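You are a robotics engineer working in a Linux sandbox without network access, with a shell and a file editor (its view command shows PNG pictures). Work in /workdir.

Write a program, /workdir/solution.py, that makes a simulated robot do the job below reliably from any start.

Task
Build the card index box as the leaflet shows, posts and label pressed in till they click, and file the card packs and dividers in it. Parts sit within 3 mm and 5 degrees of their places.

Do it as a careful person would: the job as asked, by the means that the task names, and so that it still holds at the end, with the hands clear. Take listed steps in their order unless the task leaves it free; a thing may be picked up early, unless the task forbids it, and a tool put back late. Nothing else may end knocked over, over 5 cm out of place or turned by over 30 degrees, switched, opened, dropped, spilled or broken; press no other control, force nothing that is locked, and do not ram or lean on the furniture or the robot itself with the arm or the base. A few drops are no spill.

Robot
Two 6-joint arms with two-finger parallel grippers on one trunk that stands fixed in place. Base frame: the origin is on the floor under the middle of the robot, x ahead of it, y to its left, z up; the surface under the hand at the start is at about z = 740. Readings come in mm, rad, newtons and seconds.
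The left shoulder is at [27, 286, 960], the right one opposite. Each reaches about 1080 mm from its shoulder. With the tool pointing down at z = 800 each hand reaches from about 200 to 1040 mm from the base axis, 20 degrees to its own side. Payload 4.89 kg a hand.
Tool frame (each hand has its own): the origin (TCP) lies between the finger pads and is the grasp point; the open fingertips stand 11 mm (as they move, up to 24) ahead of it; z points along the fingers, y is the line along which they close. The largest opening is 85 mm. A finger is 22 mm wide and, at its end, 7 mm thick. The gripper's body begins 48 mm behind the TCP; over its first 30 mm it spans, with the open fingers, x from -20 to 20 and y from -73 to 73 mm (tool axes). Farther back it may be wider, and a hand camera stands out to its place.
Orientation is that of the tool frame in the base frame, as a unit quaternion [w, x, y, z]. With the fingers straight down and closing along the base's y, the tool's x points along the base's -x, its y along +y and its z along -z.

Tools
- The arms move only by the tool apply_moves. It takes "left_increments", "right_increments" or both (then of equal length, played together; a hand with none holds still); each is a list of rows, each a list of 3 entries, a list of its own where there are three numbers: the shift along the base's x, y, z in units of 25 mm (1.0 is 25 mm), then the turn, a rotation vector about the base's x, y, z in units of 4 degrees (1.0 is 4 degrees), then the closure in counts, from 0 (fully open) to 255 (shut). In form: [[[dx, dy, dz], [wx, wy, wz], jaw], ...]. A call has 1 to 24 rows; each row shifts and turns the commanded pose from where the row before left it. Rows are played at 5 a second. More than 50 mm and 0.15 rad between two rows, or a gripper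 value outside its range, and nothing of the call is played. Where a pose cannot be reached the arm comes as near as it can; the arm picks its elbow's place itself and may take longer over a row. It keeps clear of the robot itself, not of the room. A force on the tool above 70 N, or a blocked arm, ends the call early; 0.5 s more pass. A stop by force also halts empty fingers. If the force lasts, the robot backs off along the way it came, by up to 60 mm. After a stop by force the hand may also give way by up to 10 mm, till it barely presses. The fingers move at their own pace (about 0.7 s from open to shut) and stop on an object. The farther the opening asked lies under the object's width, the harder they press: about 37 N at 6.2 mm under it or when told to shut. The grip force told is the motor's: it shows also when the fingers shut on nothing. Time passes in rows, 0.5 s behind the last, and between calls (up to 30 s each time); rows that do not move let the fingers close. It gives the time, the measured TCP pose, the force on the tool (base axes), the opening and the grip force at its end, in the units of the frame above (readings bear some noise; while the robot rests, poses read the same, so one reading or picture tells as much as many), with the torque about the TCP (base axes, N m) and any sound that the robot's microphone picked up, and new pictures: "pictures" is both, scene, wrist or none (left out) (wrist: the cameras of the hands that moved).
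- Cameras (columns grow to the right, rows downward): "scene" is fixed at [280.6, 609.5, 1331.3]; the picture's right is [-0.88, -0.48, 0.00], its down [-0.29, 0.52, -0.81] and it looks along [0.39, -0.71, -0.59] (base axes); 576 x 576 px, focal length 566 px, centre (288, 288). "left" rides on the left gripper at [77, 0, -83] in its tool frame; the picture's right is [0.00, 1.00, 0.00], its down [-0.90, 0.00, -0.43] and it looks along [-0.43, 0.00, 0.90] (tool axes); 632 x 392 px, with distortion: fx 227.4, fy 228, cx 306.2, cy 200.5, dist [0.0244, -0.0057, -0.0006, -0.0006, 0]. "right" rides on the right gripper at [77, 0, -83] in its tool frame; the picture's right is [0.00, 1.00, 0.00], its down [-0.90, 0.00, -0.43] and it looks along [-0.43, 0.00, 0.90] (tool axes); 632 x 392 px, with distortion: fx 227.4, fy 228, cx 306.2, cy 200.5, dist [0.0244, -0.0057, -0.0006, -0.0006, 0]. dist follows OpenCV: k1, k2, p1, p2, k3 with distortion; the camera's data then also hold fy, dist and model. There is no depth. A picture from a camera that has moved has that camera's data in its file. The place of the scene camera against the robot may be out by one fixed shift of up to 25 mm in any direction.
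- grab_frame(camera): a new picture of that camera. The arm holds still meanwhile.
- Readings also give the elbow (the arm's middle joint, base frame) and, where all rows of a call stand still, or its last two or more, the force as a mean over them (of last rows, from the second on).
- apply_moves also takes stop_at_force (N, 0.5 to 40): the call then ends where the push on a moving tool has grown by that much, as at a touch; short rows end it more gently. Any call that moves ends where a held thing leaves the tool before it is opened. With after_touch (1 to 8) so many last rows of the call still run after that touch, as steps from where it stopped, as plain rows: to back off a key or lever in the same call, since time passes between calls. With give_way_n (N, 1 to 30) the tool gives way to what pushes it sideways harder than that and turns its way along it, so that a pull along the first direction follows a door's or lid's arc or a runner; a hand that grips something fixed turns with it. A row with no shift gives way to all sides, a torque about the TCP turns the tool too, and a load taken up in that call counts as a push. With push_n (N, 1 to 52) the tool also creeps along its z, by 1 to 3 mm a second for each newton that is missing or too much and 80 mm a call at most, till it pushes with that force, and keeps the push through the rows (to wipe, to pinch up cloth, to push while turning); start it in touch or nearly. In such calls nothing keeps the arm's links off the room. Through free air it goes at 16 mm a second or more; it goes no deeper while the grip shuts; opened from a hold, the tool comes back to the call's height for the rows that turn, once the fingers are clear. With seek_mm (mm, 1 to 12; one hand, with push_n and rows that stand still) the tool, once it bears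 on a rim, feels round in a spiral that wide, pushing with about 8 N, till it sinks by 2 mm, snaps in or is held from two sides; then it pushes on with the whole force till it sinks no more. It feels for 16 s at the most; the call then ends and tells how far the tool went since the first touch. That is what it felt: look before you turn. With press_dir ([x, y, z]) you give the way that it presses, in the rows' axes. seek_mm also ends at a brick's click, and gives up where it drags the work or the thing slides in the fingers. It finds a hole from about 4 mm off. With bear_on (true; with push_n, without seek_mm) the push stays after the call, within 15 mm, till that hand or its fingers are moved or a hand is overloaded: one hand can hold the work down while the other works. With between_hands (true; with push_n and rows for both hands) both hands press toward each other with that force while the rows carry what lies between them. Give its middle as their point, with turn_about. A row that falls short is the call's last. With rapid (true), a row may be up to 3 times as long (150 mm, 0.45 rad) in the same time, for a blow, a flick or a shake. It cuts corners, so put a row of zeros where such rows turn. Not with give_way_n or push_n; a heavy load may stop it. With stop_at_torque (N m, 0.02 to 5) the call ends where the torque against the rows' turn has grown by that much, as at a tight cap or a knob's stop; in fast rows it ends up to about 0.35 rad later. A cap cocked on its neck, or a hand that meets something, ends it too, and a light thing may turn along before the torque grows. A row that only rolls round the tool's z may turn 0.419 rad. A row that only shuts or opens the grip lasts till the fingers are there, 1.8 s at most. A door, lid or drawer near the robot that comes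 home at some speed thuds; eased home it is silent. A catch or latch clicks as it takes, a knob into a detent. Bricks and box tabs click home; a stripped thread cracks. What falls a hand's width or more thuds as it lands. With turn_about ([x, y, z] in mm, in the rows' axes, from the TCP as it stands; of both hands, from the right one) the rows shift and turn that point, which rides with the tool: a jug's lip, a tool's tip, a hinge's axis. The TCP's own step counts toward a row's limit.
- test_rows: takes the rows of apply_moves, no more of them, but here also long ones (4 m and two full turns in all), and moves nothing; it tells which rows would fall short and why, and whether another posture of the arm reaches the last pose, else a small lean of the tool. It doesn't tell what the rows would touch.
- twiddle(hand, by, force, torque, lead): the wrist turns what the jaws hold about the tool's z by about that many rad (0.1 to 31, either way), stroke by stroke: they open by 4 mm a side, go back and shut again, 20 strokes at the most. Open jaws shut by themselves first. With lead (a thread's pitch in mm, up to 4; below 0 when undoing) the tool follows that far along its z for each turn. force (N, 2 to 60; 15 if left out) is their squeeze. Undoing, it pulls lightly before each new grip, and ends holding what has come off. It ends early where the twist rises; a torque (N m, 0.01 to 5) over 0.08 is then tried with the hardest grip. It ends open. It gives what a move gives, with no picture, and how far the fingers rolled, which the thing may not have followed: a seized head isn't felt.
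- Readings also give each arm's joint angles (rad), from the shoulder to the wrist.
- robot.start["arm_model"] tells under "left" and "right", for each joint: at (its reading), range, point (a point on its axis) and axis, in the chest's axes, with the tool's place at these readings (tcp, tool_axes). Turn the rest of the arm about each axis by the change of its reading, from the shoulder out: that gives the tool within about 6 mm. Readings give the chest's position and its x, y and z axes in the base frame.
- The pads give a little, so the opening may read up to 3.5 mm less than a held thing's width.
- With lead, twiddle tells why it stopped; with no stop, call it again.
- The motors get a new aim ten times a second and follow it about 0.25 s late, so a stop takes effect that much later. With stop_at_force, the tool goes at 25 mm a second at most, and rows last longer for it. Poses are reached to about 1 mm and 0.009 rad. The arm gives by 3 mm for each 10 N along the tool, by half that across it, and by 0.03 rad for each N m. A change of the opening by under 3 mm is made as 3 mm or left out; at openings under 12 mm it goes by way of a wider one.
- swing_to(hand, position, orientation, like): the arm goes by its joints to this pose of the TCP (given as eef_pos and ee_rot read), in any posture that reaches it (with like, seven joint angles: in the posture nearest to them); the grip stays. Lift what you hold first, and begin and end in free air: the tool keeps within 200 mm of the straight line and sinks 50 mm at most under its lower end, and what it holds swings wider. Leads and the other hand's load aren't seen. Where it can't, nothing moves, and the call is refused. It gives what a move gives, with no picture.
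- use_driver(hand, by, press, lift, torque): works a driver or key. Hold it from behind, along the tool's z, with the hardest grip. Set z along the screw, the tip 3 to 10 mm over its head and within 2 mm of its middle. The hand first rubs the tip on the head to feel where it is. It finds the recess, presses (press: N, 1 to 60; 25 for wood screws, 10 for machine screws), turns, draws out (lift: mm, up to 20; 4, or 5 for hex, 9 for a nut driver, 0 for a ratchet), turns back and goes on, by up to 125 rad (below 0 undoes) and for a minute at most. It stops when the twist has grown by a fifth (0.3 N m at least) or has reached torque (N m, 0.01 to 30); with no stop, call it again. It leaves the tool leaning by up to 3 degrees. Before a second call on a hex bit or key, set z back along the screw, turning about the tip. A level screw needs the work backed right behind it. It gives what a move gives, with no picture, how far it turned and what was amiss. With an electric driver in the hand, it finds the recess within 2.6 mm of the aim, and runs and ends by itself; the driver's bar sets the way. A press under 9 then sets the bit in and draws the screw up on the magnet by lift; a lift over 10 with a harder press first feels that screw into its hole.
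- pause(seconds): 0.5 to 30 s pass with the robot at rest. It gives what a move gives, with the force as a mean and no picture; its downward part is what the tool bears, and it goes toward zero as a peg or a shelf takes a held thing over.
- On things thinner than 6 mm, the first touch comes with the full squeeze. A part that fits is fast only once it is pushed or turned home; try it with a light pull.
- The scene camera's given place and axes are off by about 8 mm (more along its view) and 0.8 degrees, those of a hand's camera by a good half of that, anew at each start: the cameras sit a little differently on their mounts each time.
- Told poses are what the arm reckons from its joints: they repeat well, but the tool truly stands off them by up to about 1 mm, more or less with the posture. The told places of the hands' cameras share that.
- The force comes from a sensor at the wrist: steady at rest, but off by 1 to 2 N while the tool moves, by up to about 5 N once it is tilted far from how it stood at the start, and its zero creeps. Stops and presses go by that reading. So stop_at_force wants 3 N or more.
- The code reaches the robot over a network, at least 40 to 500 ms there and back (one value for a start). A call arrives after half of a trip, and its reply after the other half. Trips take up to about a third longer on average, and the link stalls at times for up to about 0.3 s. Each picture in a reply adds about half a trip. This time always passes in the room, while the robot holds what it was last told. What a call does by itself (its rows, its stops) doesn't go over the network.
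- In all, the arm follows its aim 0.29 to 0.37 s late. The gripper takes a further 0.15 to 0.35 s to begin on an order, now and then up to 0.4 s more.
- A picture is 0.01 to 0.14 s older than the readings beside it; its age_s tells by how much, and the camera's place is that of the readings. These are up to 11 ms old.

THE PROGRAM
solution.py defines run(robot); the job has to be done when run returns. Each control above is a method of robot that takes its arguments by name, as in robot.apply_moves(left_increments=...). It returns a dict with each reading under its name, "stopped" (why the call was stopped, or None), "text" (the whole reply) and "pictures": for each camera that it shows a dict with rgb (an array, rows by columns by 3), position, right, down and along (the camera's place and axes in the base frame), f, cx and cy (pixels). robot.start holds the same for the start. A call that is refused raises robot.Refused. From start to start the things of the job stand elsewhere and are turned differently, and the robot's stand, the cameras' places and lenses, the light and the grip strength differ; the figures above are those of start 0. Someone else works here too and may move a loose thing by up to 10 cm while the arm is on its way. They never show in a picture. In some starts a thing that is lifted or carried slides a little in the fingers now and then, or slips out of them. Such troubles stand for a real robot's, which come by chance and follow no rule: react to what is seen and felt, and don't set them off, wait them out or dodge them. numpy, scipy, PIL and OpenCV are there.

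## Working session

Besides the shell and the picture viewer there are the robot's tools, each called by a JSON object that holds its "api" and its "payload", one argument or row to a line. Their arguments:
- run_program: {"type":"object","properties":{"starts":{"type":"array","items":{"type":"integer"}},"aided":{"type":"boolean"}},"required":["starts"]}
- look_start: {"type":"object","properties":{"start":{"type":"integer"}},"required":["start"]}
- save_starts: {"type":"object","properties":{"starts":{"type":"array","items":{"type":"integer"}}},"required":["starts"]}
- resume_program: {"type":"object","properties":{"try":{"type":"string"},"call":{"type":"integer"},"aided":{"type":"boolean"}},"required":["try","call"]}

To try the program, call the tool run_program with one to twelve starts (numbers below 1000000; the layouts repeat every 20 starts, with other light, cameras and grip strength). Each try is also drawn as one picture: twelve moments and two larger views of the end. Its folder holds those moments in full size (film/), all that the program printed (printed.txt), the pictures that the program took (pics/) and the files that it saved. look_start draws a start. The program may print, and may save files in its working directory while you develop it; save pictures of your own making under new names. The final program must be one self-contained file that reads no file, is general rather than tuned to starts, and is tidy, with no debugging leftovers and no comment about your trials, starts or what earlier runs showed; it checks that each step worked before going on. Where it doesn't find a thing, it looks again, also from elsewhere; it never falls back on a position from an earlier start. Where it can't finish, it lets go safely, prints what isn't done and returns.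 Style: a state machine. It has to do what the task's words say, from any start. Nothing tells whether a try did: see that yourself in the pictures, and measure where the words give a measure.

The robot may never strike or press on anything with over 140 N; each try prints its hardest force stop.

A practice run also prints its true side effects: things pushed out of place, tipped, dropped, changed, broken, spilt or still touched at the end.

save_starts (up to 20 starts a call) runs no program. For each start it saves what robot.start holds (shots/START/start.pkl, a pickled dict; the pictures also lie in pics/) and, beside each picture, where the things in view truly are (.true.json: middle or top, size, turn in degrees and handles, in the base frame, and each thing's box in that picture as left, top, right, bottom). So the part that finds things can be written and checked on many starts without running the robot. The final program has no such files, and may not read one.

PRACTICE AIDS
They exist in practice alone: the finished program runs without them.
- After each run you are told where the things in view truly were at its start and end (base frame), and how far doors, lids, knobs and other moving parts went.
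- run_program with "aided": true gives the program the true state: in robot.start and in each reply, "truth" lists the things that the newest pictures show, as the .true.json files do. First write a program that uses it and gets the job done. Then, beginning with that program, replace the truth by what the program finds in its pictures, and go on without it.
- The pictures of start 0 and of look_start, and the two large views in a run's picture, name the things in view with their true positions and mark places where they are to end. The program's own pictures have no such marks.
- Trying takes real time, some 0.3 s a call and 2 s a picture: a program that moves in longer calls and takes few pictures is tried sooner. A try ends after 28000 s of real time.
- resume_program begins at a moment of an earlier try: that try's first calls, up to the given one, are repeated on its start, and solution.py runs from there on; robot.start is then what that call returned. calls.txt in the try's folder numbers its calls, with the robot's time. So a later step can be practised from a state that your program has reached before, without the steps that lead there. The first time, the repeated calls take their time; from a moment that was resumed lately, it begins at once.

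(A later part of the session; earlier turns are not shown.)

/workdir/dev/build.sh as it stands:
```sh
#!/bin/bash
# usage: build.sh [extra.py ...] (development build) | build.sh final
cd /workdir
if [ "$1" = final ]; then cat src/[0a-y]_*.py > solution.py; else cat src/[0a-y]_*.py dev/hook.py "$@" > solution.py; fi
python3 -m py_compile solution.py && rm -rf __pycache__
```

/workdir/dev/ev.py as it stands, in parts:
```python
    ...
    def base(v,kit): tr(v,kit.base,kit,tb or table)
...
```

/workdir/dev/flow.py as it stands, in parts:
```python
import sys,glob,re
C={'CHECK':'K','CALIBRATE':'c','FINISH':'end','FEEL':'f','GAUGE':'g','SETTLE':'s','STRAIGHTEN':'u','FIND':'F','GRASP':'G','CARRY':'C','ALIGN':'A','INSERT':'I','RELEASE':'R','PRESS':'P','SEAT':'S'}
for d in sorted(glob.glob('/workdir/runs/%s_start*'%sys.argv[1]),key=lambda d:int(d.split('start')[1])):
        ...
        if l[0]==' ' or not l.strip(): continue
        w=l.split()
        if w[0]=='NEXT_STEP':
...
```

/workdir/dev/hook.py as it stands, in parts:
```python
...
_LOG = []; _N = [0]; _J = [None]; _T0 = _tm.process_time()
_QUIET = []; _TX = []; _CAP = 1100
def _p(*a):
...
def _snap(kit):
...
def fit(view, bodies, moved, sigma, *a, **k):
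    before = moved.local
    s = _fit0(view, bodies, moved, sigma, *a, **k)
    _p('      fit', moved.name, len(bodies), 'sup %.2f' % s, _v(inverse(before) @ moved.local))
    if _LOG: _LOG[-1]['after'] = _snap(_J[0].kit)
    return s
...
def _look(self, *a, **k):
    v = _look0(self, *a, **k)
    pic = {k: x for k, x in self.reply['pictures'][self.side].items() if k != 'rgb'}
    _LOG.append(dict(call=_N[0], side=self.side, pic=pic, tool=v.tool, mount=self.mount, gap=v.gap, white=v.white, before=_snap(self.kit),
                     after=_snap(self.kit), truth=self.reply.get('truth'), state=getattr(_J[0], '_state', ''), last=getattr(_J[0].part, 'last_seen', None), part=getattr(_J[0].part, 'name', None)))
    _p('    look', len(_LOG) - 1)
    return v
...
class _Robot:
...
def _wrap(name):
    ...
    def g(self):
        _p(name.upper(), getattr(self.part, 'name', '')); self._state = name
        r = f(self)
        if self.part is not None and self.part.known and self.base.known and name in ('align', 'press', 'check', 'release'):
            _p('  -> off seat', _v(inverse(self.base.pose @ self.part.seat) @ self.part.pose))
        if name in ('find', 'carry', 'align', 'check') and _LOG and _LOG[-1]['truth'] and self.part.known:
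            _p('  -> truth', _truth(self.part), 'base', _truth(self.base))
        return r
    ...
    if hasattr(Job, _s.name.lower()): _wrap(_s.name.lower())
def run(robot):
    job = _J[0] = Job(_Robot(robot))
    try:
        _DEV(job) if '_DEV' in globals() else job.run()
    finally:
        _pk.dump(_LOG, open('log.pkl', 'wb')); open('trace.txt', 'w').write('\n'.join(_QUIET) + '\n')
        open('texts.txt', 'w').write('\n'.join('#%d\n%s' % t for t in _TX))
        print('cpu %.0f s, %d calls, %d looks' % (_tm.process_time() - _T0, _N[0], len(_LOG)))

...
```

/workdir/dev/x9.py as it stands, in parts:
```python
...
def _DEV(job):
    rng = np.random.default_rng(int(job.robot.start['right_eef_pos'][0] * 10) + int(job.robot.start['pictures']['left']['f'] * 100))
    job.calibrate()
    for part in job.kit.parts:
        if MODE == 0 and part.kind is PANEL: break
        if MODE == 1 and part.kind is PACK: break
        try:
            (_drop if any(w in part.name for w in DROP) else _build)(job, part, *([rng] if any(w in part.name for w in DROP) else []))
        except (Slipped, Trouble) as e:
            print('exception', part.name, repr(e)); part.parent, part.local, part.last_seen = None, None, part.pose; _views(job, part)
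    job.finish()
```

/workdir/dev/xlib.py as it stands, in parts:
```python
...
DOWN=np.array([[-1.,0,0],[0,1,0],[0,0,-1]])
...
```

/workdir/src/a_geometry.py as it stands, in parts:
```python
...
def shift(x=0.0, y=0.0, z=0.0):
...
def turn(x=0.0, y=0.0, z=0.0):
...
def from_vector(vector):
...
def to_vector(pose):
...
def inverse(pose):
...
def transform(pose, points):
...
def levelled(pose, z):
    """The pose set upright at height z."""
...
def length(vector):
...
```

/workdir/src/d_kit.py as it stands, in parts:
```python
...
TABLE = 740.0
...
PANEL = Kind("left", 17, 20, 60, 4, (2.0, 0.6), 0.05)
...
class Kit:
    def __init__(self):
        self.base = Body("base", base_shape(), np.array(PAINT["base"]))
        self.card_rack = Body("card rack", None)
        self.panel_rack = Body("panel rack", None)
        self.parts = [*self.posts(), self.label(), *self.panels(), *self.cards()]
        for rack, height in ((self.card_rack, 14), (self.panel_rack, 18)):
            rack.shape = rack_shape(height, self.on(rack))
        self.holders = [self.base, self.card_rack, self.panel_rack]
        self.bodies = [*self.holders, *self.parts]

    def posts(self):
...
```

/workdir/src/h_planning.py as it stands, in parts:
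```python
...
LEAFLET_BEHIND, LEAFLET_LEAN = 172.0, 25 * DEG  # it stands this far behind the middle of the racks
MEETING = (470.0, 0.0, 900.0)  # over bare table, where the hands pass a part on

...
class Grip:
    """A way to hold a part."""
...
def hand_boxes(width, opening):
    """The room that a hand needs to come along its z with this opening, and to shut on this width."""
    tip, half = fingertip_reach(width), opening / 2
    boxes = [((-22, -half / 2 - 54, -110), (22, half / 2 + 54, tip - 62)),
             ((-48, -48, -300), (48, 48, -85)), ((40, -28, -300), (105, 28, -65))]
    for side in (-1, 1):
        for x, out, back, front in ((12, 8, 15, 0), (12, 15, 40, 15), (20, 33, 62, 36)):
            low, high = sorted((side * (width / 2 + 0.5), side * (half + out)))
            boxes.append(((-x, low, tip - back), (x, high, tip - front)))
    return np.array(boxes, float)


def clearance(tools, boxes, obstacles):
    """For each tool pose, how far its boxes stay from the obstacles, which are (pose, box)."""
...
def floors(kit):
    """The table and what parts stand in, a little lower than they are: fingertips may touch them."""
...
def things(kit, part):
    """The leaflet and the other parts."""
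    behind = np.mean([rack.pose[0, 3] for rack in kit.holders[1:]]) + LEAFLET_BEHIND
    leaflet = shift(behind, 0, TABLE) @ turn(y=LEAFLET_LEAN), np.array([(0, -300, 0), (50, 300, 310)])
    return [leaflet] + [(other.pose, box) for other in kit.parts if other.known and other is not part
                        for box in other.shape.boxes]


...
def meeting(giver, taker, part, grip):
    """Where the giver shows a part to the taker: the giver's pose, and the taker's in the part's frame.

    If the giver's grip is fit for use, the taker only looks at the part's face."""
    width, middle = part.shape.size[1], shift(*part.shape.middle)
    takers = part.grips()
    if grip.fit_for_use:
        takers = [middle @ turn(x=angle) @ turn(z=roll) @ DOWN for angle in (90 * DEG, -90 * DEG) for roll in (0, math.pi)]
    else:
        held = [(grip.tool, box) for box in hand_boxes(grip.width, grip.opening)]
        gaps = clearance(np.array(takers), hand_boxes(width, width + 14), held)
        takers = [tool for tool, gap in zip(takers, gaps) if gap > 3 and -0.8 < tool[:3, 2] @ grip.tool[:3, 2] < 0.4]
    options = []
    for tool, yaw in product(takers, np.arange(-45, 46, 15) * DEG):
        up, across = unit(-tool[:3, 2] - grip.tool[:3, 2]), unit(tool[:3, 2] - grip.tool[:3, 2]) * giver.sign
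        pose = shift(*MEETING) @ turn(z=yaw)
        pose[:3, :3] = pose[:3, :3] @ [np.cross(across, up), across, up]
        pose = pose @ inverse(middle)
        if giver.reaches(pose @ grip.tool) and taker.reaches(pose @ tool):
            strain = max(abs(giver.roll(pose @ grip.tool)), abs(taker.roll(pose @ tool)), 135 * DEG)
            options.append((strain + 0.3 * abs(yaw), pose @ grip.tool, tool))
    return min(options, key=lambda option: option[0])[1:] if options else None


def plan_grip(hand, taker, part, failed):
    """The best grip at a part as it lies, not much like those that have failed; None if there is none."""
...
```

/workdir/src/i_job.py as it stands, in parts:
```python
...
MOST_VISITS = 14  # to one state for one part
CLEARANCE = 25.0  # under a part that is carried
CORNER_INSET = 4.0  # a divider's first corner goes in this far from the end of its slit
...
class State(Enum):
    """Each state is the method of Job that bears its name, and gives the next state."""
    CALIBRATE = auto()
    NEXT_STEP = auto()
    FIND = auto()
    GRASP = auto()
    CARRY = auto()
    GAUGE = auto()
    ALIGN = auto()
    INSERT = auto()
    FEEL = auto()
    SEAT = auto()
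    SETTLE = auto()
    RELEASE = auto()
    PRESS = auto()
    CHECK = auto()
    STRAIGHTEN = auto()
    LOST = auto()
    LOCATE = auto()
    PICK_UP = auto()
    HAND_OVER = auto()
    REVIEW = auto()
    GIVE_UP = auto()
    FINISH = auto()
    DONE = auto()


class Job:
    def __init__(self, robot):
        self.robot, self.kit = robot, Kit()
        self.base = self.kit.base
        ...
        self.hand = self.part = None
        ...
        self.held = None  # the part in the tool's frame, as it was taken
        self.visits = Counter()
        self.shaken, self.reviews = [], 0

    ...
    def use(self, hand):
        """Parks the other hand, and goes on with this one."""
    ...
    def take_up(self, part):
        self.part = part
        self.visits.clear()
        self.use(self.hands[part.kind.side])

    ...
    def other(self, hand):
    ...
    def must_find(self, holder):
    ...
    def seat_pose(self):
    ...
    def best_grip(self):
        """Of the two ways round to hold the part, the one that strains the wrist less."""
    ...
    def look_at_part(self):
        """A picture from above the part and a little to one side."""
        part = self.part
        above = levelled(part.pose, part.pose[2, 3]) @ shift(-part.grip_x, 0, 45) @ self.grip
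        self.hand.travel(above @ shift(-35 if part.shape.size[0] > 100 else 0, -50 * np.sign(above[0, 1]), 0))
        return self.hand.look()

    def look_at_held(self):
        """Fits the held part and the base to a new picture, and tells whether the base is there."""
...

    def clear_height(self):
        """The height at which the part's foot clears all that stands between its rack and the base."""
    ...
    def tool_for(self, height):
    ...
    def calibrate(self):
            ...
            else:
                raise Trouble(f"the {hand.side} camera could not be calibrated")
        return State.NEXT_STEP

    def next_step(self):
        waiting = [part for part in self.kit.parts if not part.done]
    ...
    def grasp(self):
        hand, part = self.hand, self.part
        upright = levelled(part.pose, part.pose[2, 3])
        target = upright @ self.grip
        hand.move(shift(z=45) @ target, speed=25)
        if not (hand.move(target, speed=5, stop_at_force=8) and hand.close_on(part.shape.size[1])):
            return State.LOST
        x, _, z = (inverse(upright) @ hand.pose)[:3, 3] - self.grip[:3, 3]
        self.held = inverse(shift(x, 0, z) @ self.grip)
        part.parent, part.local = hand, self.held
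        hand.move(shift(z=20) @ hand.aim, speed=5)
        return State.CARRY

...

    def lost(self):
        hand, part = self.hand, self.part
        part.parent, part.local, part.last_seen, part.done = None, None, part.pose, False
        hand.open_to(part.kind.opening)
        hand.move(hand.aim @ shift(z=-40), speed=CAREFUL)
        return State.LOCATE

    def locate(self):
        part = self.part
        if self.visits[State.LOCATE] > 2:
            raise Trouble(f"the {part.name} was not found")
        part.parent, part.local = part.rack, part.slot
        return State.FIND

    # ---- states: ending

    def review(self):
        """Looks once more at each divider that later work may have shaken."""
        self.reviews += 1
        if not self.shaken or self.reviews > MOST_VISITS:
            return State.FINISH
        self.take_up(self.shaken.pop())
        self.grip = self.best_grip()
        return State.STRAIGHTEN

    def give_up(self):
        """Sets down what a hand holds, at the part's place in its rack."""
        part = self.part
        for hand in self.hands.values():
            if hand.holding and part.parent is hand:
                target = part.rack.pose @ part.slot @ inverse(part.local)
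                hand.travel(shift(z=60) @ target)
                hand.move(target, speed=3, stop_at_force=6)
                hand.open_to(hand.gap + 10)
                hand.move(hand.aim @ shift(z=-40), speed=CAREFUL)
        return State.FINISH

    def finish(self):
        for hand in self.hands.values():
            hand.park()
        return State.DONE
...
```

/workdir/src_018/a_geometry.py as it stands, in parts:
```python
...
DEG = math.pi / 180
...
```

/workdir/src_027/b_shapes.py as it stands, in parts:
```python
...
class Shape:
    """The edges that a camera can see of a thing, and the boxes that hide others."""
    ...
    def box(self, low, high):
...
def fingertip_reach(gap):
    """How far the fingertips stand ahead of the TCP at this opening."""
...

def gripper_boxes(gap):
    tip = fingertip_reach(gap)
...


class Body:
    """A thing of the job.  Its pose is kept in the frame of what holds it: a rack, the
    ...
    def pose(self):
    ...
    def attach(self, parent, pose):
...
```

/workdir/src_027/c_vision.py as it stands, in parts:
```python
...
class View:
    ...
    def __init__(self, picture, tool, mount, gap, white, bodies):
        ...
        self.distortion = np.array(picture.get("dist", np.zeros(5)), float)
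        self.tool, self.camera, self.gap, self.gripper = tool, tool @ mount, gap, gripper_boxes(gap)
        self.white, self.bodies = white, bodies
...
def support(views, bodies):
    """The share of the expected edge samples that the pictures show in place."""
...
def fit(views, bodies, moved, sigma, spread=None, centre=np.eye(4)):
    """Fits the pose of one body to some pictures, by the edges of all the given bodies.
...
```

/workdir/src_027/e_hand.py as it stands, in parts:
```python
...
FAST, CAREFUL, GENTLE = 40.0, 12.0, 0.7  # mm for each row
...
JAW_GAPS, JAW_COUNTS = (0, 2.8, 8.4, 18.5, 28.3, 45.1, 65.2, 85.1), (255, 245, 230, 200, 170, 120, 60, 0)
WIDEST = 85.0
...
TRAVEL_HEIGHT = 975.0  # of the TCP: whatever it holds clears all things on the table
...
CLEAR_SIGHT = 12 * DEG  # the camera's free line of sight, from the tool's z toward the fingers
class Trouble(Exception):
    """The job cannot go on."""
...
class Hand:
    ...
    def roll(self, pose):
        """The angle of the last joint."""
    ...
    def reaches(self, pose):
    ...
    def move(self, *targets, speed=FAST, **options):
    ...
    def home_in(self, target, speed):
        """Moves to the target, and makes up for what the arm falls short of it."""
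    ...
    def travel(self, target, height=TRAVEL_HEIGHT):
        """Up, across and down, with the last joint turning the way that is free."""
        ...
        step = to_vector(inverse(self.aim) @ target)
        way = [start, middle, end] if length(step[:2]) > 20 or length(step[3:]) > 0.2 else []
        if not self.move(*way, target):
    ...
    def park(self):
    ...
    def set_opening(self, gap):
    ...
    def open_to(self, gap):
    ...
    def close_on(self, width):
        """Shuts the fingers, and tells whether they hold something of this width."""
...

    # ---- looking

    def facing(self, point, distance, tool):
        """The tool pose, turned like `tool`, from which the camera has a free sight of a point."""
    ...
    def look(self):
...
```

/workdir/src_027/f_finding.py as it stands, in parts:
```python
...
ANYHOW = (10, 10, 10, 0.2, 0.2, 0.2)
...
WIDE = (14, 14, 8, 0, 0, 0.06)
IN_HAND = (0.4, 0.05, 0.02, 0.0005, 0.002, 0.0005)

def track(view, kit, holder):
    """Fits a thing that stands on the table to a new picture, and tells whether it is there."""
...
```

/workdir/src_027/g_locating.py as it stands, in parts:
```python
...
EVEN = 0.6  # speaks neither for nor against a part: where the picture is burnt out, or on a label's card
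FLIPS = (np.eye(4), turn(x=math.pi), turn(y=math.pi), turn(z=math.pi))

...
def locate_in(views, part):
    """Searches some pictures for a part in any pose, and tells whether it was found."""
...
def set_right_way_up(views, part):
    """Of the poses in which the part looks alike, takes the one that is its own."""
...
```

View /workdir/pics/a.png

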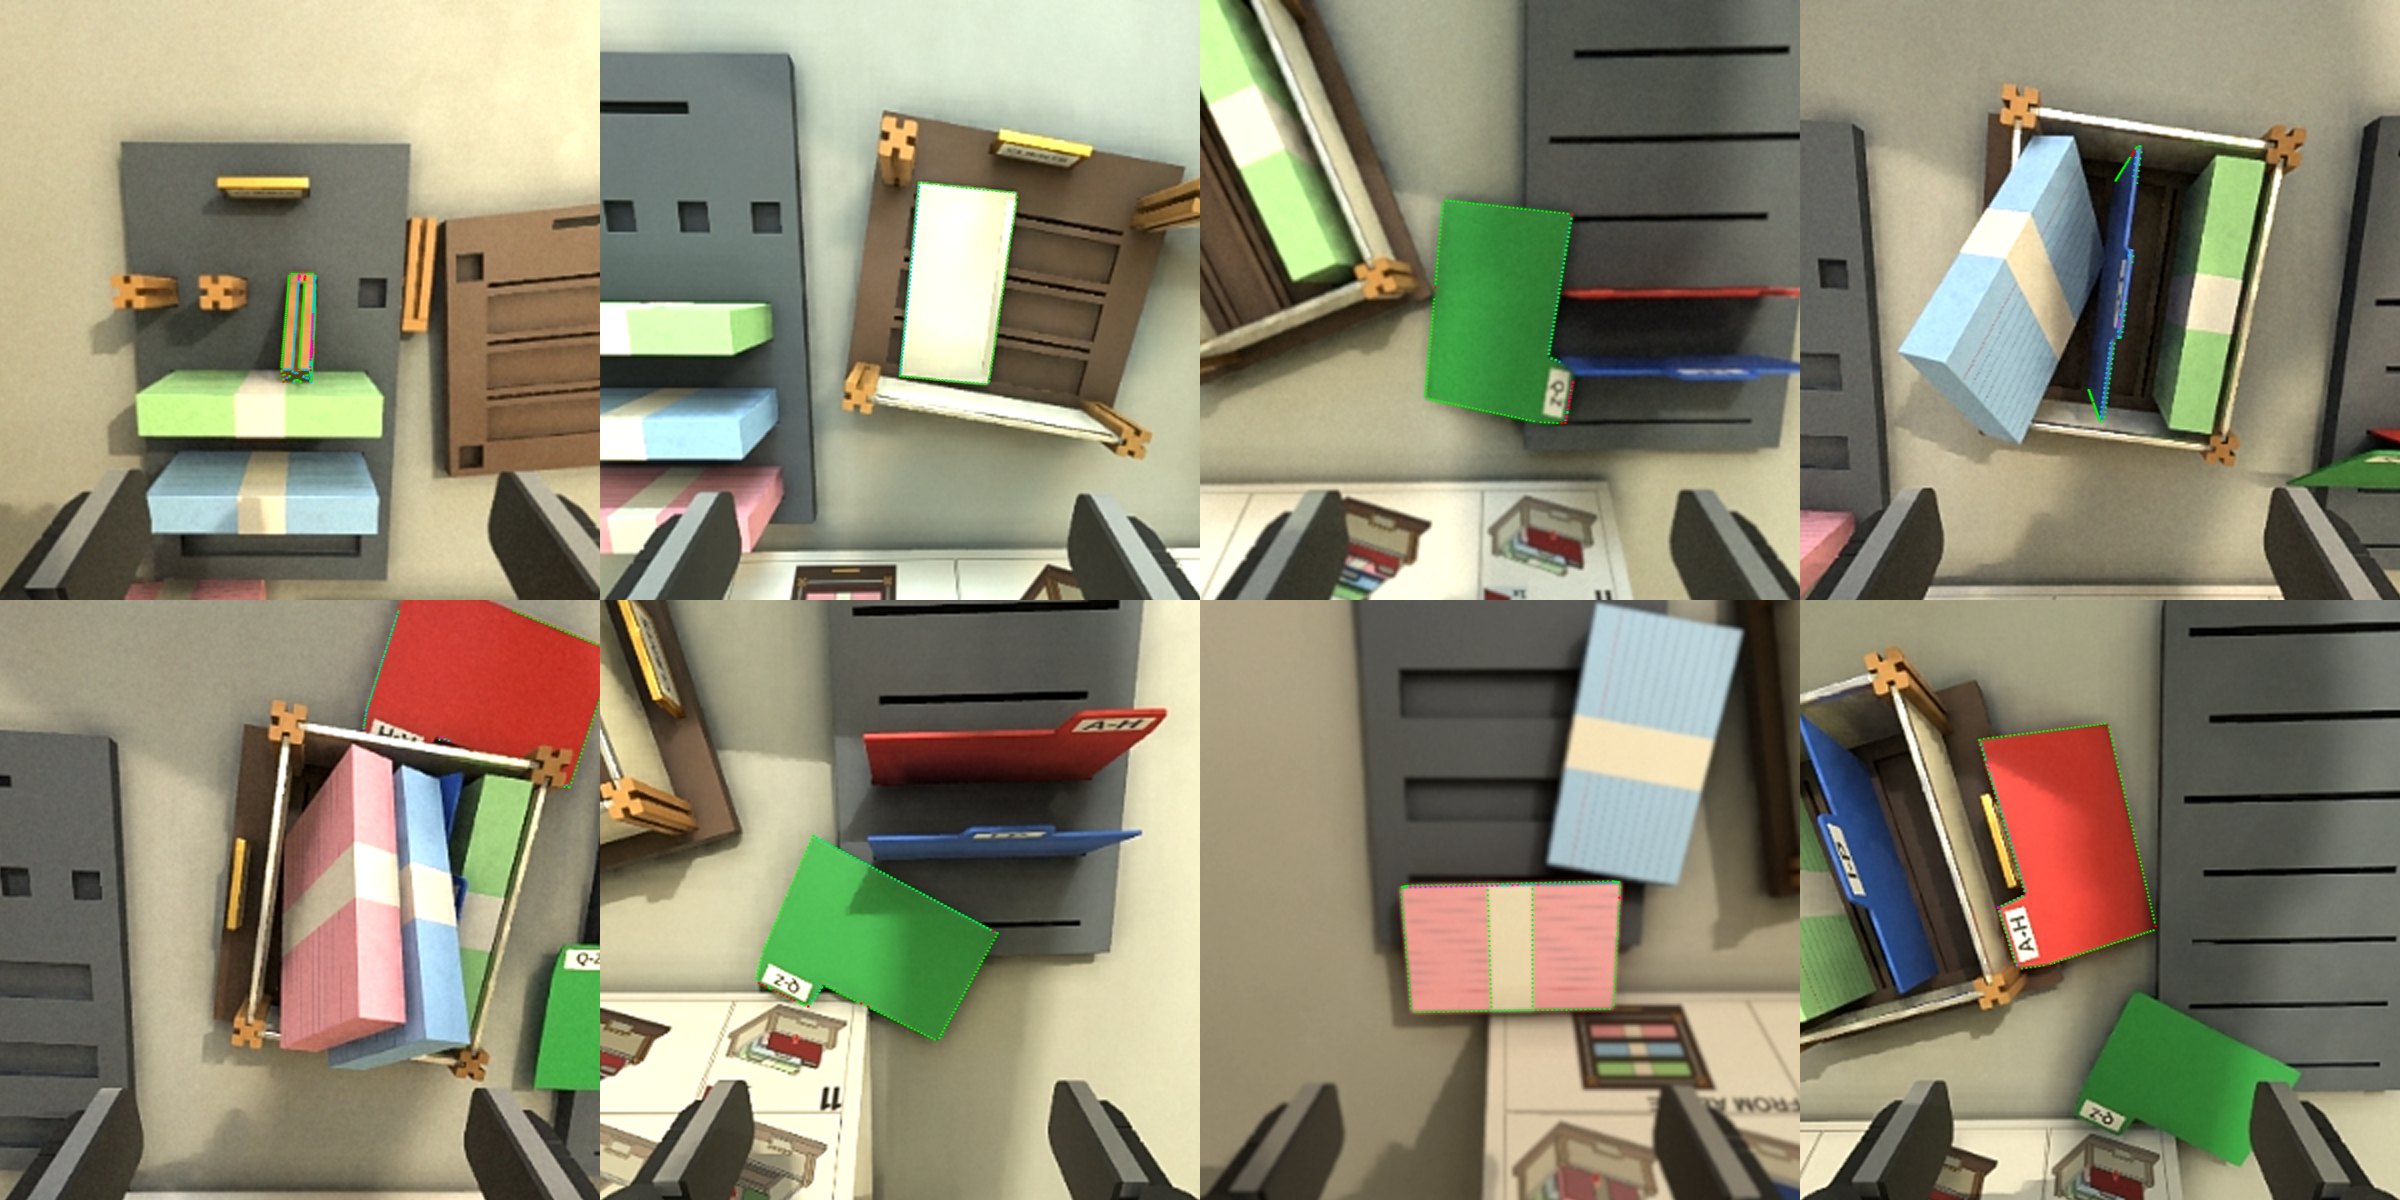

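```bash
cd /workdir; python3 - <<'E'
p='src/h_planning.py'; s=open(p).read()
s=s.replace("MEETING = (470.0, 0.0, 900.0)","MEETING = (440.0, 0.0, 900.0)")
s=s.replace("((-22, -half / 2 - 54, -110),","((-22, -half / 2 - 54, -300),")
s=s.replace("""        takers = [tool for tool, gap in zip(takers, gaps) if gap > 3 and -0.8 < tool[:3, 2] @ grip.tool[:3, 2] < 0.4]
    options = []
    for tool, yaw in product(takers, np.arange(-45, 46, 15) * DEG):
""","""        takers = [tool for tool, gap in zip(takers, gaps) if gap > 3 and -0.8 < tool[:3, 2] @ grip.tool[:3, 2] < 0.4]
    options, seat = [], giver.kit.base.pose @ part.seat
    for tool, yaw in product(takers, np.arange(-45, 46, 15) * DEG):
""")
s=s.replace("""        if giver.reaches(pose @ grip.tool) and taker.reaches(pose @ tool):
            strain = max(abs(giver.roll(pose @ grip.tool)), abs(taker.roll(pose @ tool)), 135 * DEG)
""","""        last = (giver, seat @ grip.tool) if grip.fit_for_use else (taker, seat @ tool)
        stations = ((giver, pose @ grip.tool), (taker, pose @ tool), last)
        if all(hand.reaches(at) for hand, at in stations):
            strain = sum(max(abs(hand.roll(at)), 135 * DEG) for hand, at in stations)
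""")
open(p,'w').write(s)

p='src/g_locating.py'; s=open(p).read()
s=s.replace("""FLIPS = (""","""SIGHTS = ((0, 0), (22, 0), (10, 24), (10, -24))  # tilts of the camera, ahead and aside, in degrees
AROUND_A_FALL = ((0, 0), (-120, 0), (100, 0), (0, 160), (0, -160), (-220, 120), (-220, -120))
FLIPS = (""")
s+='''def survey(hand, place):
    """Pictures of a place on the table from several sides, to which the racks and the base are fitted."""
    kit, views = hand.kit, []
    point = np.r_[min(place[0], kit.back - 40), place[1], TABLE + 20]
    hand.set_opening(WIDEST)
    for ahead, aside in SIGHTS:
        target = hand.facing(point, 290, turn(aside * DEG, -ahead * DEG) @ turn(y=CLEAR_SIGHT) @ DOWN)
        hand.travel(target, 0 if views else TRAVEL_HEIGHT)
        views.append(hand.look())
    for holder in kit.holders:
        track(views[1], kit, holder)
    return views


def look_for(hand, part):
    """Searches for a part round where it was last seen, and tells whether it was found."""
    for place in part.last_seen[:2, 3] + AROUND_A_FALL:
        for _ in range(2):
            views = survey(hand, place)
            if not locate_in(views, part):
                break
            middle = transform(part.pose, part.shape.middle)[:2]
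            if length(middle - place) < 80:
                set_right_way_up(views, part)
                return True
            place = middle
    return False


'''
open(p,'w').write(s)

p='src/d_kit.py'; s=open(p).read()
s=s.replace("""        self.bodies = [*self.holders, *self.parts]""","""        self.bodies = [*self.holders, *self.parts]
        self.back = None  # the x at which the leaflet stands""")
open(p,'w').write(s)
p='src/h_planning.py'; s=open(p).read()
s=s.replace("""    behind = np.mean([rack.pose[0, 3] for rack in kit.holders[1:]]) + LEAFLET_BEHIND
    leaflet = shift(behind, 0, TABLE)""","""    leaflet = shift(kit.back, 0, TABLE)""")
open(p,'w').write(s)

p='src/i_job.py'; s=open(p).read()
s=s.replace("""    PICK_UP = auto()
""","""    PICK_UP = auto()
    SHOW = auto()
""")
s=s.replace("""        self.visits = Counter()
        self.shaken""","""        self.spare, self.tried = None, []  # the grip on a fallen part, and the tool poses tried at it
        self.visits = Counter()
        self.shaken""")
s=s.replace("""        self.part = part
        self.visits.clear()""","""        self.part, self.tried = part, []
        self.visits.clear()""")
s=s.replace("""    def look_at_held(self):""","""    def take_hold(self, hand):
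        \"\"\"Notes that the part is in this hand: square between the pads, and otherwise as it stood.\"\"\"
        part = self.part
        x, _, z, _, pitch, _ = to_vector(inverse(part.pose @ self.grip) @ hand.pose)
        part.parent, part.local = hand, inverse(self.grip @ shift(x, 0, z) @ turn(y=pitch))
        self.held = part.local

    def look_at_held(self):""")
s=s.replace("""                raise Trouble(f"the {hand.side} camera could not be calibrated")
""","""                raise Trouble(f"the {hand.side} camera could not be calibrated")
            self.must_find(next(part.rack for part in self.kit.parts if part.kind.side == hand.side))
        self.kit.back = (self.kit.card_rack.pose[0, 3] + self.kit.panel_rack.pose[0, 3]) / 2 + LEAFLET_BEHIND
""")
s=s.replace("""        part = self.part
        if not part.known:
            self.must_find(part.parent)
        self.grip""","""        part = self.part
        self.grip""")
s=s.replace("""        upright = levelled(part.pose, part.pose[2, 3])
        target = upright @ self.grip
""","""        part.attach(part.parent, levelled(part.pose, part.pose[2, 3]))
        target = part.pose @ self.grip
""")
s=s.replace("""        x, _, z = (inverse(upright) @ hand.pose)[:3, 3] - self.grip[:3, 3]
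        self.held = inverse(shift(x, 0, z) @ self.grip)
        part.parent, part.local = hand, self.held
""","""        self.take_hold(hand)
""")
a=s.index("    def lost(self):"); b=s.index("    # ---- states: ending")
s=s[:a]+'''    def lost(self):
        part = self.part
        part.parent, part.local, part.last_seen, part.done = None, None, part.pose, False
        for hand in (self.other(self.hand), self.hand):
            hand.let_go()
        self.other(self.hand).park()
        return State.LOCATE

    def locate(self):
        part = self.part
        if not look_for(self.hand, part):
            raise Trouble(f"the {part.name} was not found")
        seat = self.seat_pose()
        x, y, z = transform(inverse(seat) @ part.pose, part.shape.middle) - part.shape.middle
        if part.kind.clicks and max(abs(x), abs(y)) < 2 and z < part.kind.entry - 1 and part.pose[2, 2] > 0.99:
            part.parent, part.local = self.base, part.seat
            self.grip = self.best_grip()
            return State.PRESS
        if part.kind is PANEL and length([x, y, z]) < 2.5:
            part.parent, part.local, part.done = self.base, part.seat, True
            return State.NEXT_STEP
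        return State.PICK_UP

    def pick_up(self):
        """Takes the part as it lies.  The open fingertips feel for the floor under it."""
        hand, part = self.hand, self.part
        grip = self.spare = plan_grip(hand, self.other(hand), part, self.tried)
        if grip is None:
            raise Trouble(f"the {part.name} lies where it cannot be taken")
        target = part.pose @ grip.tool
        self.tried.append(target)
        growth = fingertip_reach(grip.width) - fingertip_reach(grip.opening)
        hand.set_opening(grip.opening)
        hand.travel(target @ shift(z=-max(50, (OVER_ALL - target[2, 3]) / -target[2, 2])))
        if not hand.move(target @ shift(z=-grip.depth - 10), speed=CAREFUL, stop_at_force=6):
            return State.LOST
        hand.home_in(hand.aim, speed=5)
        hand.move(hand.aim @ shift(z=grip.depth + 10 + growth + 2), speed=2, stop_at_force=4)
        if (inverse(target) @ hand.pose)[2, 3] < growth - grip.depth - 3:
            return State.LOST
        hand.move(hand.aim @ shift(z=-max(growth - 0.7, 0)))
        if not hand.close_on(grip.width):
            return State.LOST
        part.attach(hand, part.pose)
        return State.SHOW if hand.move(shift(z=40) @ hand.aim, speed=5, stop_at_force=20) else State.LOST

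    def show(self):
        """The other hand looks at how the part lies in the fingers."""
        giver, taker, part = self.hand, self.other(self.hand), self.part
        pose, self.grip = meeting(giver, taker, part, self.spare)
        giver.travel(pose)
        taker.set_opening(WIDEST)
        views, gripper = [], Body("gripper", gripper_shape(giver.gap), local=giver.pose)
        for aside in (50, 0, -50):
            taker.travel(part.pose @ self.grip @ shift(0, aside, -100), 0 if views else TRAVEL_HEIGHT)
            views.append(taker.look())
            views[-1].bodies = [gripper, part]
        if fit(views, [part], part, ANYHOW, HELD_ASKEW, shift(*part.shape.middle)) < 0.55:
            raise Trouble(f"the {part.name} was not seen in the hand")
        if not self.spare.fit_for_use:
            return State.HAND_OVER
        self.grip = self.spare.tool
        self.take_hold(giver)
        taker.park()
        return State.CARRY

    def hand_over(self):
        giver, taker, part = self.hand, self.other(self.hand), self.part
        target, width = part.pose @ self.grip, part.shape.size[1]
        taker.set_opening(width + 14)
        taker.move(target @ shift(z=-100), speed=CAREFUL)
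        taker.home_in(target @ shift(z=-part.kind.depth - 12), speed=CAREFUL)
        if not (taker.move(taker.aim @ shift(z=part.kind.depth + 12), speed=3, stop_at_force=5)
                and taker.close_on(width)):
            taker.let_go()
            return State.SHOW
        self.take_hold(taker)
        giver.let_go()
        self.use(taker)
        return State.CARRY

'''+s[b:]
s=s.replace("""CLEARANCE = 25.0""","""OVER_ALL = TABLE + 150  # a height at which the fingers are clear of all parts
CLEARANCE = 25.0""")
open(p,'w').write(s)

p='src/f_finding.py'; s=open(p).read()
s=s.replace("IN_HAND = (","HELD_ASKEW = (4, 4, 4, 0.04, 0.04, 0.04)\nIN_HAND = (")
open(p,'w').write(s)

p='src/e_hand.py'; s=open(p).read()
s=s.replace('''    # ---- looking
''','''    def let_go(self):
        """Opens the fingers a little if they are shut, and draws them back."""
        if self.jaw == JAW_COUNTS[0]:
            self.open_to(self.gap + 12)
        self.move(self.aim @ shift(z=-50), speed=CAREFUL)

    # ---- looking
''')
s=s.replace("way = [start, middle, end] if length(step[:2]) > 20 or length(step[3:]) > 0.2 else []","way = [start, middle, end] if height and (length(step[:2]) > 20 or length(step[3:]) > 0.2) else []")
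open(p,'w').write(s)

p='src/b_shapes.py'; s=open(p).read()
a=s.index("def gripper_boxes(gap):"); b=s.index("class Body:")
s=s[:a]+'''def gripper_shape(gap):
    """What a gripper hides, in the tool's frame."""
    shape, tip = Shape((42, 140, 110), 1.0), fingertip_reach(gap)
    shape.box((-21, -70, -110), (21, 70, -36))
    for side in (-1, 1):
        for x, near, far, top, bottom in ((11, 0, 7, -38, 0), (10, 7, 14, -38, -4), (18, 1, 22, -60, -37),
                                          (15, 14, 42, -75, -40), (15, 30, 62, -110, -58)):
            low, high = sorted((side * (gap / 2 + near), side * (gap / 2 + far)))
            shape.box((-x, low, tip + top), (x, high, tip + bottom))
    return shape


'''+s[b:]
open(p,'w').write(s)
p='src/c_vision.py'; s=open(p).read()
s=s.replace("self.tool, self.camera, self.gap, self.gripper = tool, tool @ mount, gap, gripper_boxes(gap)","self.tool, self.camera, self.gap, self.gripper = tool, tool @ mount, gap, gripper_shape(gap).boxes")
open(p,'w').write(s)
E
grep -n "gripper_boxes" src/* dev/*.py | head; cat dev/xlib.py | head -50; ls runs | tail -20; head -5 runs/027_start12/calls.txt
```

```text
import numpy as np, pickle, time
from scipy.spatial.transform import Rotation as Rot
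np.set_printoptions(precision=3,suppress=True,linewidth=200)
DOWN=np.array([[-1.,0,0],[0,1,0],[0,0,-1]])
def Rz(d): return Rot.from_euler('z',d,degrees=True).as_matrix()
def Ry(d): return Rot.from_euler('y',d,degrees=True).as_matrix()
def Rx(d): return Rot.from_euler('x',d,degrees=True).as_matrix()
def q2R(q): return Rot.from_quat([q[1],q[2],q[3],q[0]]).as_matrix()
class X:
    def __init__(s,robot):
        s.r=robot; s.last=robot.start; s.jaw={'left':0,'right':0}; s.log=[]
        s.cmd={h:s.pose(h) for h in s.jaw}
    def pose(s,h): return np.array(s.last[h+'_eef_pos'],float),q2R(s.last[h+'_ee_rot'])
    def rows(s,h,p,R,step=40,astep=0.13,jaw=None,n=None):
        p0,R0=s.cmd[h]
        d=np.array(p,float)-p0; w=Rot.from_matrix(R@R0.T).as_rotvec()
        if n is None: n=int(max(1,np.ceil(np.linalg.norm(d)/step),np.ceil(np.linalg.norm(w)/astep)))
        if jaw is not None: s.jaw[h]=jaw
        s.cmd[h]=(np.array(p,float),R)
        return [[list(d/n/25),list(np.degrees(w)/n/4),s.jaw[h]] for _ in range(n)]
    def still(s,h,n): return [[[0,0,0],[0,0,0],s.jaw[h]] for _ in range(n)]
    def play(s,h,rows,**kw):
        for i in range(0,len(rows),24):
            s.last=s.r.apply_moves(**{h+'_increments':rows[i:i+24]},**kw)
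            if s.last['stopped']: print('STOP',s.last['stopped']); break
        return s.last
    def go(s,h,p,R,step=40,jaw=None,wait=0,**kw):
        return s.play(h,s.rows(h,p,R,step,jaw=jaw)+s.still(h,wait),**kw)
    def shot(s,cam,name):
        o=s.r.grab_frame(camera=cam)
        s.log.append((name,cam,o,s.last,dict(s.cmd)))
        return o
    def save(s,fn='log.pkl'): pickle.dump(s.log,open(fn,'wb'))
022_start19
023_start1
023_start2
024_start100
024_start103
024_start107
024_start114
025_start0
025_start13
025_start14
025_start2
025_start7
026_start1
026_start15
026_start3
026_start9
027_start12
027_start18
027_start4
027_start5
1 2.1 s apply_moves
2 5.0 s apply_moves
3 6.0 s apply_moves
4 9.2 s apply_moves
5 10.3 s apply_moves
```

```bash
cd /workdir; python3 - <<'E'
p='dev/hook.py'; s=open(p).read()
s=s.replace("""        _p(name.upper(), getattr(self.part, 'name', '')); self._state = name
""","""        _p(name.upper(), getattr(self.part, 'name', '')); self._state = name; _STATES.append((_N[0], name, _save(self)))
        if _RESUME and name == 'calibrate': return _restore(self)
""")
s=s.replace("""def run(robot):
    job = _J[0] = Job(_Robot(robot))
""","""_STATES = []; _RESUME = None
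def _save(j):
    return dict(kit=_snap(j.kit), back=j.kit.back, parts={p.name: (p.done, p.last_seen) for p in j.kit.parts},
        hands={s: {k: v for k, v in vars(h).items() if k not in ('robot', 'kit', 'reply')} for s, h in j.hands.items()},
        hand=getattr(j.hand, 'side', None), part=getattr(j.part, 'name', None), grip=j.grip, held=j.held, tried=list(j.tried),
        spare=j.spare and dict(vars(j.spare)), shaken=[p.name for p in j.shaken], dropped=list(_DROPPED))
_DROPPED = []
def _restore(j):
    n, name, d = [e for e in _pk.load(open('/workdir/runs/%s/states.pkl' % _RESUME[0], 'rb')) if e[0] == _RESUME[1]][-1]
    names = {b.name: b for b in j.kit.bodies}; names.update(j.hands)
    for k, (p, loc) in d['kit'].items(): names[k].parent, names[k].local = names.get(p), loc
    for k, v in d['parts'].items(): names[k].done, names[k].last_seen = v
    for s, v in d['hands'].items(): vars(j.hands[s]).update(v)
    j.kit.back, j.hand, j.part, j.grip, j.held, j.tried = d['back'], names[d['hand']], names[d['part']], d['grip'], d['held'], d['tried']
    j.spare = d['spare'] and Grip(**d['spare']); j.shaken = [names[k] for k in d['shaken']]; _DROPPED[:] = d['dropped']
    _N[0] = n
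    return State[(_RESUME[2] if len(_RESUME) > 2 else name).upper()]
def run(robot):
    r = _Robot(robot)
    if _RESUME: r.start = _pk.load(open('/workdir/runs/%s/start.pkl' % _RESUME[0], 'rb'))
    _pk.dump({**r.start, 'pictures': {c: {k: v for k, v in p.items() if k != 'rgb'} for c, p in r.start['pictures'].items()}}, open('start.pkl', 'wb'))
    job = _J[0] = Job(r)
""")
s=s.replace("""        _pk.dump(_LOG, open('log.pkl', 'wb'));""","""        _pk.dump(_STATES, open('states.pkl', 'wb')); _pk.dump(_LOG, open('log.pkl', 'wb'));""")
s=s.replace("if name in ('find', 'carry', 'align', 'check') and","if name in ('find', 'carry', 'align', 'check', 'locate', 'show') and")
s=s.replace("""        _p(name.upper(), getattr(self.part, 'name', '')); self._state""","""        _p(name.upper(), getattr(self.part, 'name', ''), '@%d' % _N[0]); self._state""")
s=s.replace("""        _p('      fit', moved.name""","""        _p('      fit', moved.name""")
s=s.replace("""    _p('      fit', moved.name, len(bodies)""","""    if not _MUTE: _p('      fit', moved.name, len(bodies)""")
s=s.replace("_QUIET = []; ","_QUIET = []; _MUTE = []; ")
s+='''
_loc0 = locate_in
def locate_in(views, part):
    _MUTE.append(1)
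    try: r = _loc0(views, part)
    finally: _MUTE.clear()
    _LOG[-1]['after'] = _snap(_J[0].kit)
    _p('    located', r and (transform(part.pose, part.shape.middle), part.pose[2, :3], 'sup %.2f' % support(views, [part])))
    return r
_plan0 = plan_grip
def plan_grip(hand, taker, part, *a):
    G = _plan0(hand, taker, part, *a)
    if G is None: _p('    plan none'); return G
    T = part.pose @ G.tool; B = hand_boxes(G.width, G.opening)
    _p('    plan', 'USE' if G.fit_for_use else 'w%d' % G.width, 'o%d d%d' % (G.opening, G.depth), 'tip', np.round(transform(G.tool, [0, 0, fingertip_reach(G.width)])), 'tilt %.0f' % (math.acos(min(1, -T[2, 2])) / DEG),
       'clr %.1f %.1f' % (clearance(T[None], B, floors(hand.kit))[0], clearance(T[None], B, things(hand.kit, part))[0]), 'at', T[:3, 3])
    return G
'''
open(p,'w').write(s)
p='dev/flow.py'; s=open(p).read()
s=s.replace("w=l.split()","w=l.split()[:-1] if '@' in l else l.split()")
s=s.replace("'SEAT':'S'}","'SEAT':'S','LOST':' !','LOCATE':'L','PICK_UP':'p','SHOW':'w','HAND_OVER':'h','DRAG':'d'}")
open(p,'w').write(s)
E
cat > dev/inj.py <<'E'


# injected drops
_carry0 = Job.carry
def _carry(job):
    part, h = job.part, job.hand
    if part.name in _DROPPED or not any(w in part.name for w in DROP): return _carry0(job)
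    _DROPPED.append(part.name)
    rng = np.random.default_rng(int(job.robot.start['right_eef_pos'][0] * 10) + int(job.robot.start['pictures']['left']['f'] * 100) + job.kit.parts.index(part))
    target = job.tool_for(job.clear_height() - job.seat_pose()[2, 3])
    start = shift(z=target[2, 3] - h.aim[2, 3]) @ h.aim
    share = float(np.clip(rng.uniform(*SHARE), 0, 1))
    mid = start @ from_vector(to_vector(inverse(start) @ target) * share)
    mid[:3, 3] = start[:3, 3] + (target[:3, 3] - start[:3, 3]) * share
    h.move(start, mid)
    h.open_to(part.shape.size[1] + 8)
    _p('    dropped share %.2f' % share)
    raise Slipped
Job.carry = _carry
SHARE = (-0.1, 1.0)
_next0 = Job.next_step
def _next(job):
    for p in job.kit.parts:
        if any(w in p.name for w in SKIP): p.done = True
    return _next0(job)
Job.next_step = _next
SKIP = ()
E
cat > dev/m.py <<'E'
_CAP=500; DROP=('post 1','label','red divider'); SKIP=('post 2','post 3','post 4','panel','pack','green div','blue div'); SHARE=(0.2,0.6)
E
dev/build.sh dev/inj.py dev/m.py
```

```text
(no output)
```

{"api": "run_program", "payload": {
  "starts": [12],
  "aided": true
}}

```text
start 12: the program ran to its end; ended at 324 s after 132 calls; force stops 0; side effects: none; picture: runs/028_start12/film.png
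truly, at the start (base frame, mm): index box base middle [644.0, 3.0, 748.0], turned 20.0 degrees; long box panel middle [530.0, 255.0, 775.0], turned -90.0 degrees; short box panel middle [572.0, 255.0, 775.0], turned -90.0 degrees; long box panel middle [614.0, 255.0, 775.0], turned -90.0 degrees; short box panel middle [656.0, 255.0, 775.0], turned -90.0 degrees; red divider middle [695.0, 255.0, 795.0], turned -90.0 degrees; blue divider middle [737.0, 255.0, 795.0], turned -90.0 degrees; green divider middle [779.0, 255.0, 795.0], turned -90.0 degrees; pink card pack middle [770.0, -240.0, 784.0], turned -95.0 degrees; blue card pack middle [714.0, -235.0, 784.0], turned -95.0 degrees; green card pack middle [659.0, -230.0, 784.0], turned -95.0 degrees; grooved corner post middle [603.0, -159.0, 780.0], turned -95.0 degrees; grooved corner post middle [599.0, -203.0, 780.0], turned -95.0 degrees; grooved corner post middle [595.0, -247.0, 780.0], turned -95.0 degrees; grooved corner post middle [591.0, -291.0, 780.0], turned -95.0 degrees; brass label holder middle [539.0, -220.0, 763.0], turned -95.0 degrees
truly, at the end (base frame, mm): index box base middle [701.0, -5.0, 748.0], turned 22.0 degrees; long box panel middle [530.0, 255.0, 775.0], turned -90.0 degrees; short box panel middle [572.0, 255.0, 775.0], turned -90.0 degrees; long box panel middle [614.0, 255.0, 775.0], turned -90.0 degrees; short box panel middle [656.0, 255.0, 775.0], turned -90.0 degrees; red divider middle [695.0, 255.0, 795.0], turned -90.0 degrees; blue divider middle [737.0, 255.0, 795.0], turned -90.0 degrees; green divider middle [779.0, 255.0, 795.0], turned -90.0 degrees; pink card pack middle [770.0, -240.0, 784.0], turned -95.0 degrees; blue card pack middle [714.0, -235.0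, 784.0], turned -95.0 degrees; green card pack middle [659.0, -230.0, 784.0], turned -95.0 degrees; grooved corner post middle [606.0, 31.0, 782.0], turned 22.0 degrees; grooved corner post middle [599.0, -203.0, 780.0], turned -95.0 degrees; grooved corner post middle [595.0, -247.0, 780.0], turned -95.0 degrees; grooved corner post middle [591.0, -291.0, 780.0], turned -95.0 degrees; brass label holder middle [641.0, -127.0, 751.0], turned -3.0 degrees
Cannot go on: the label holder lies where it cannot be taken.
Not done: label holder, red divider.
cpu 29 s, 132 calls, 34 looks
```

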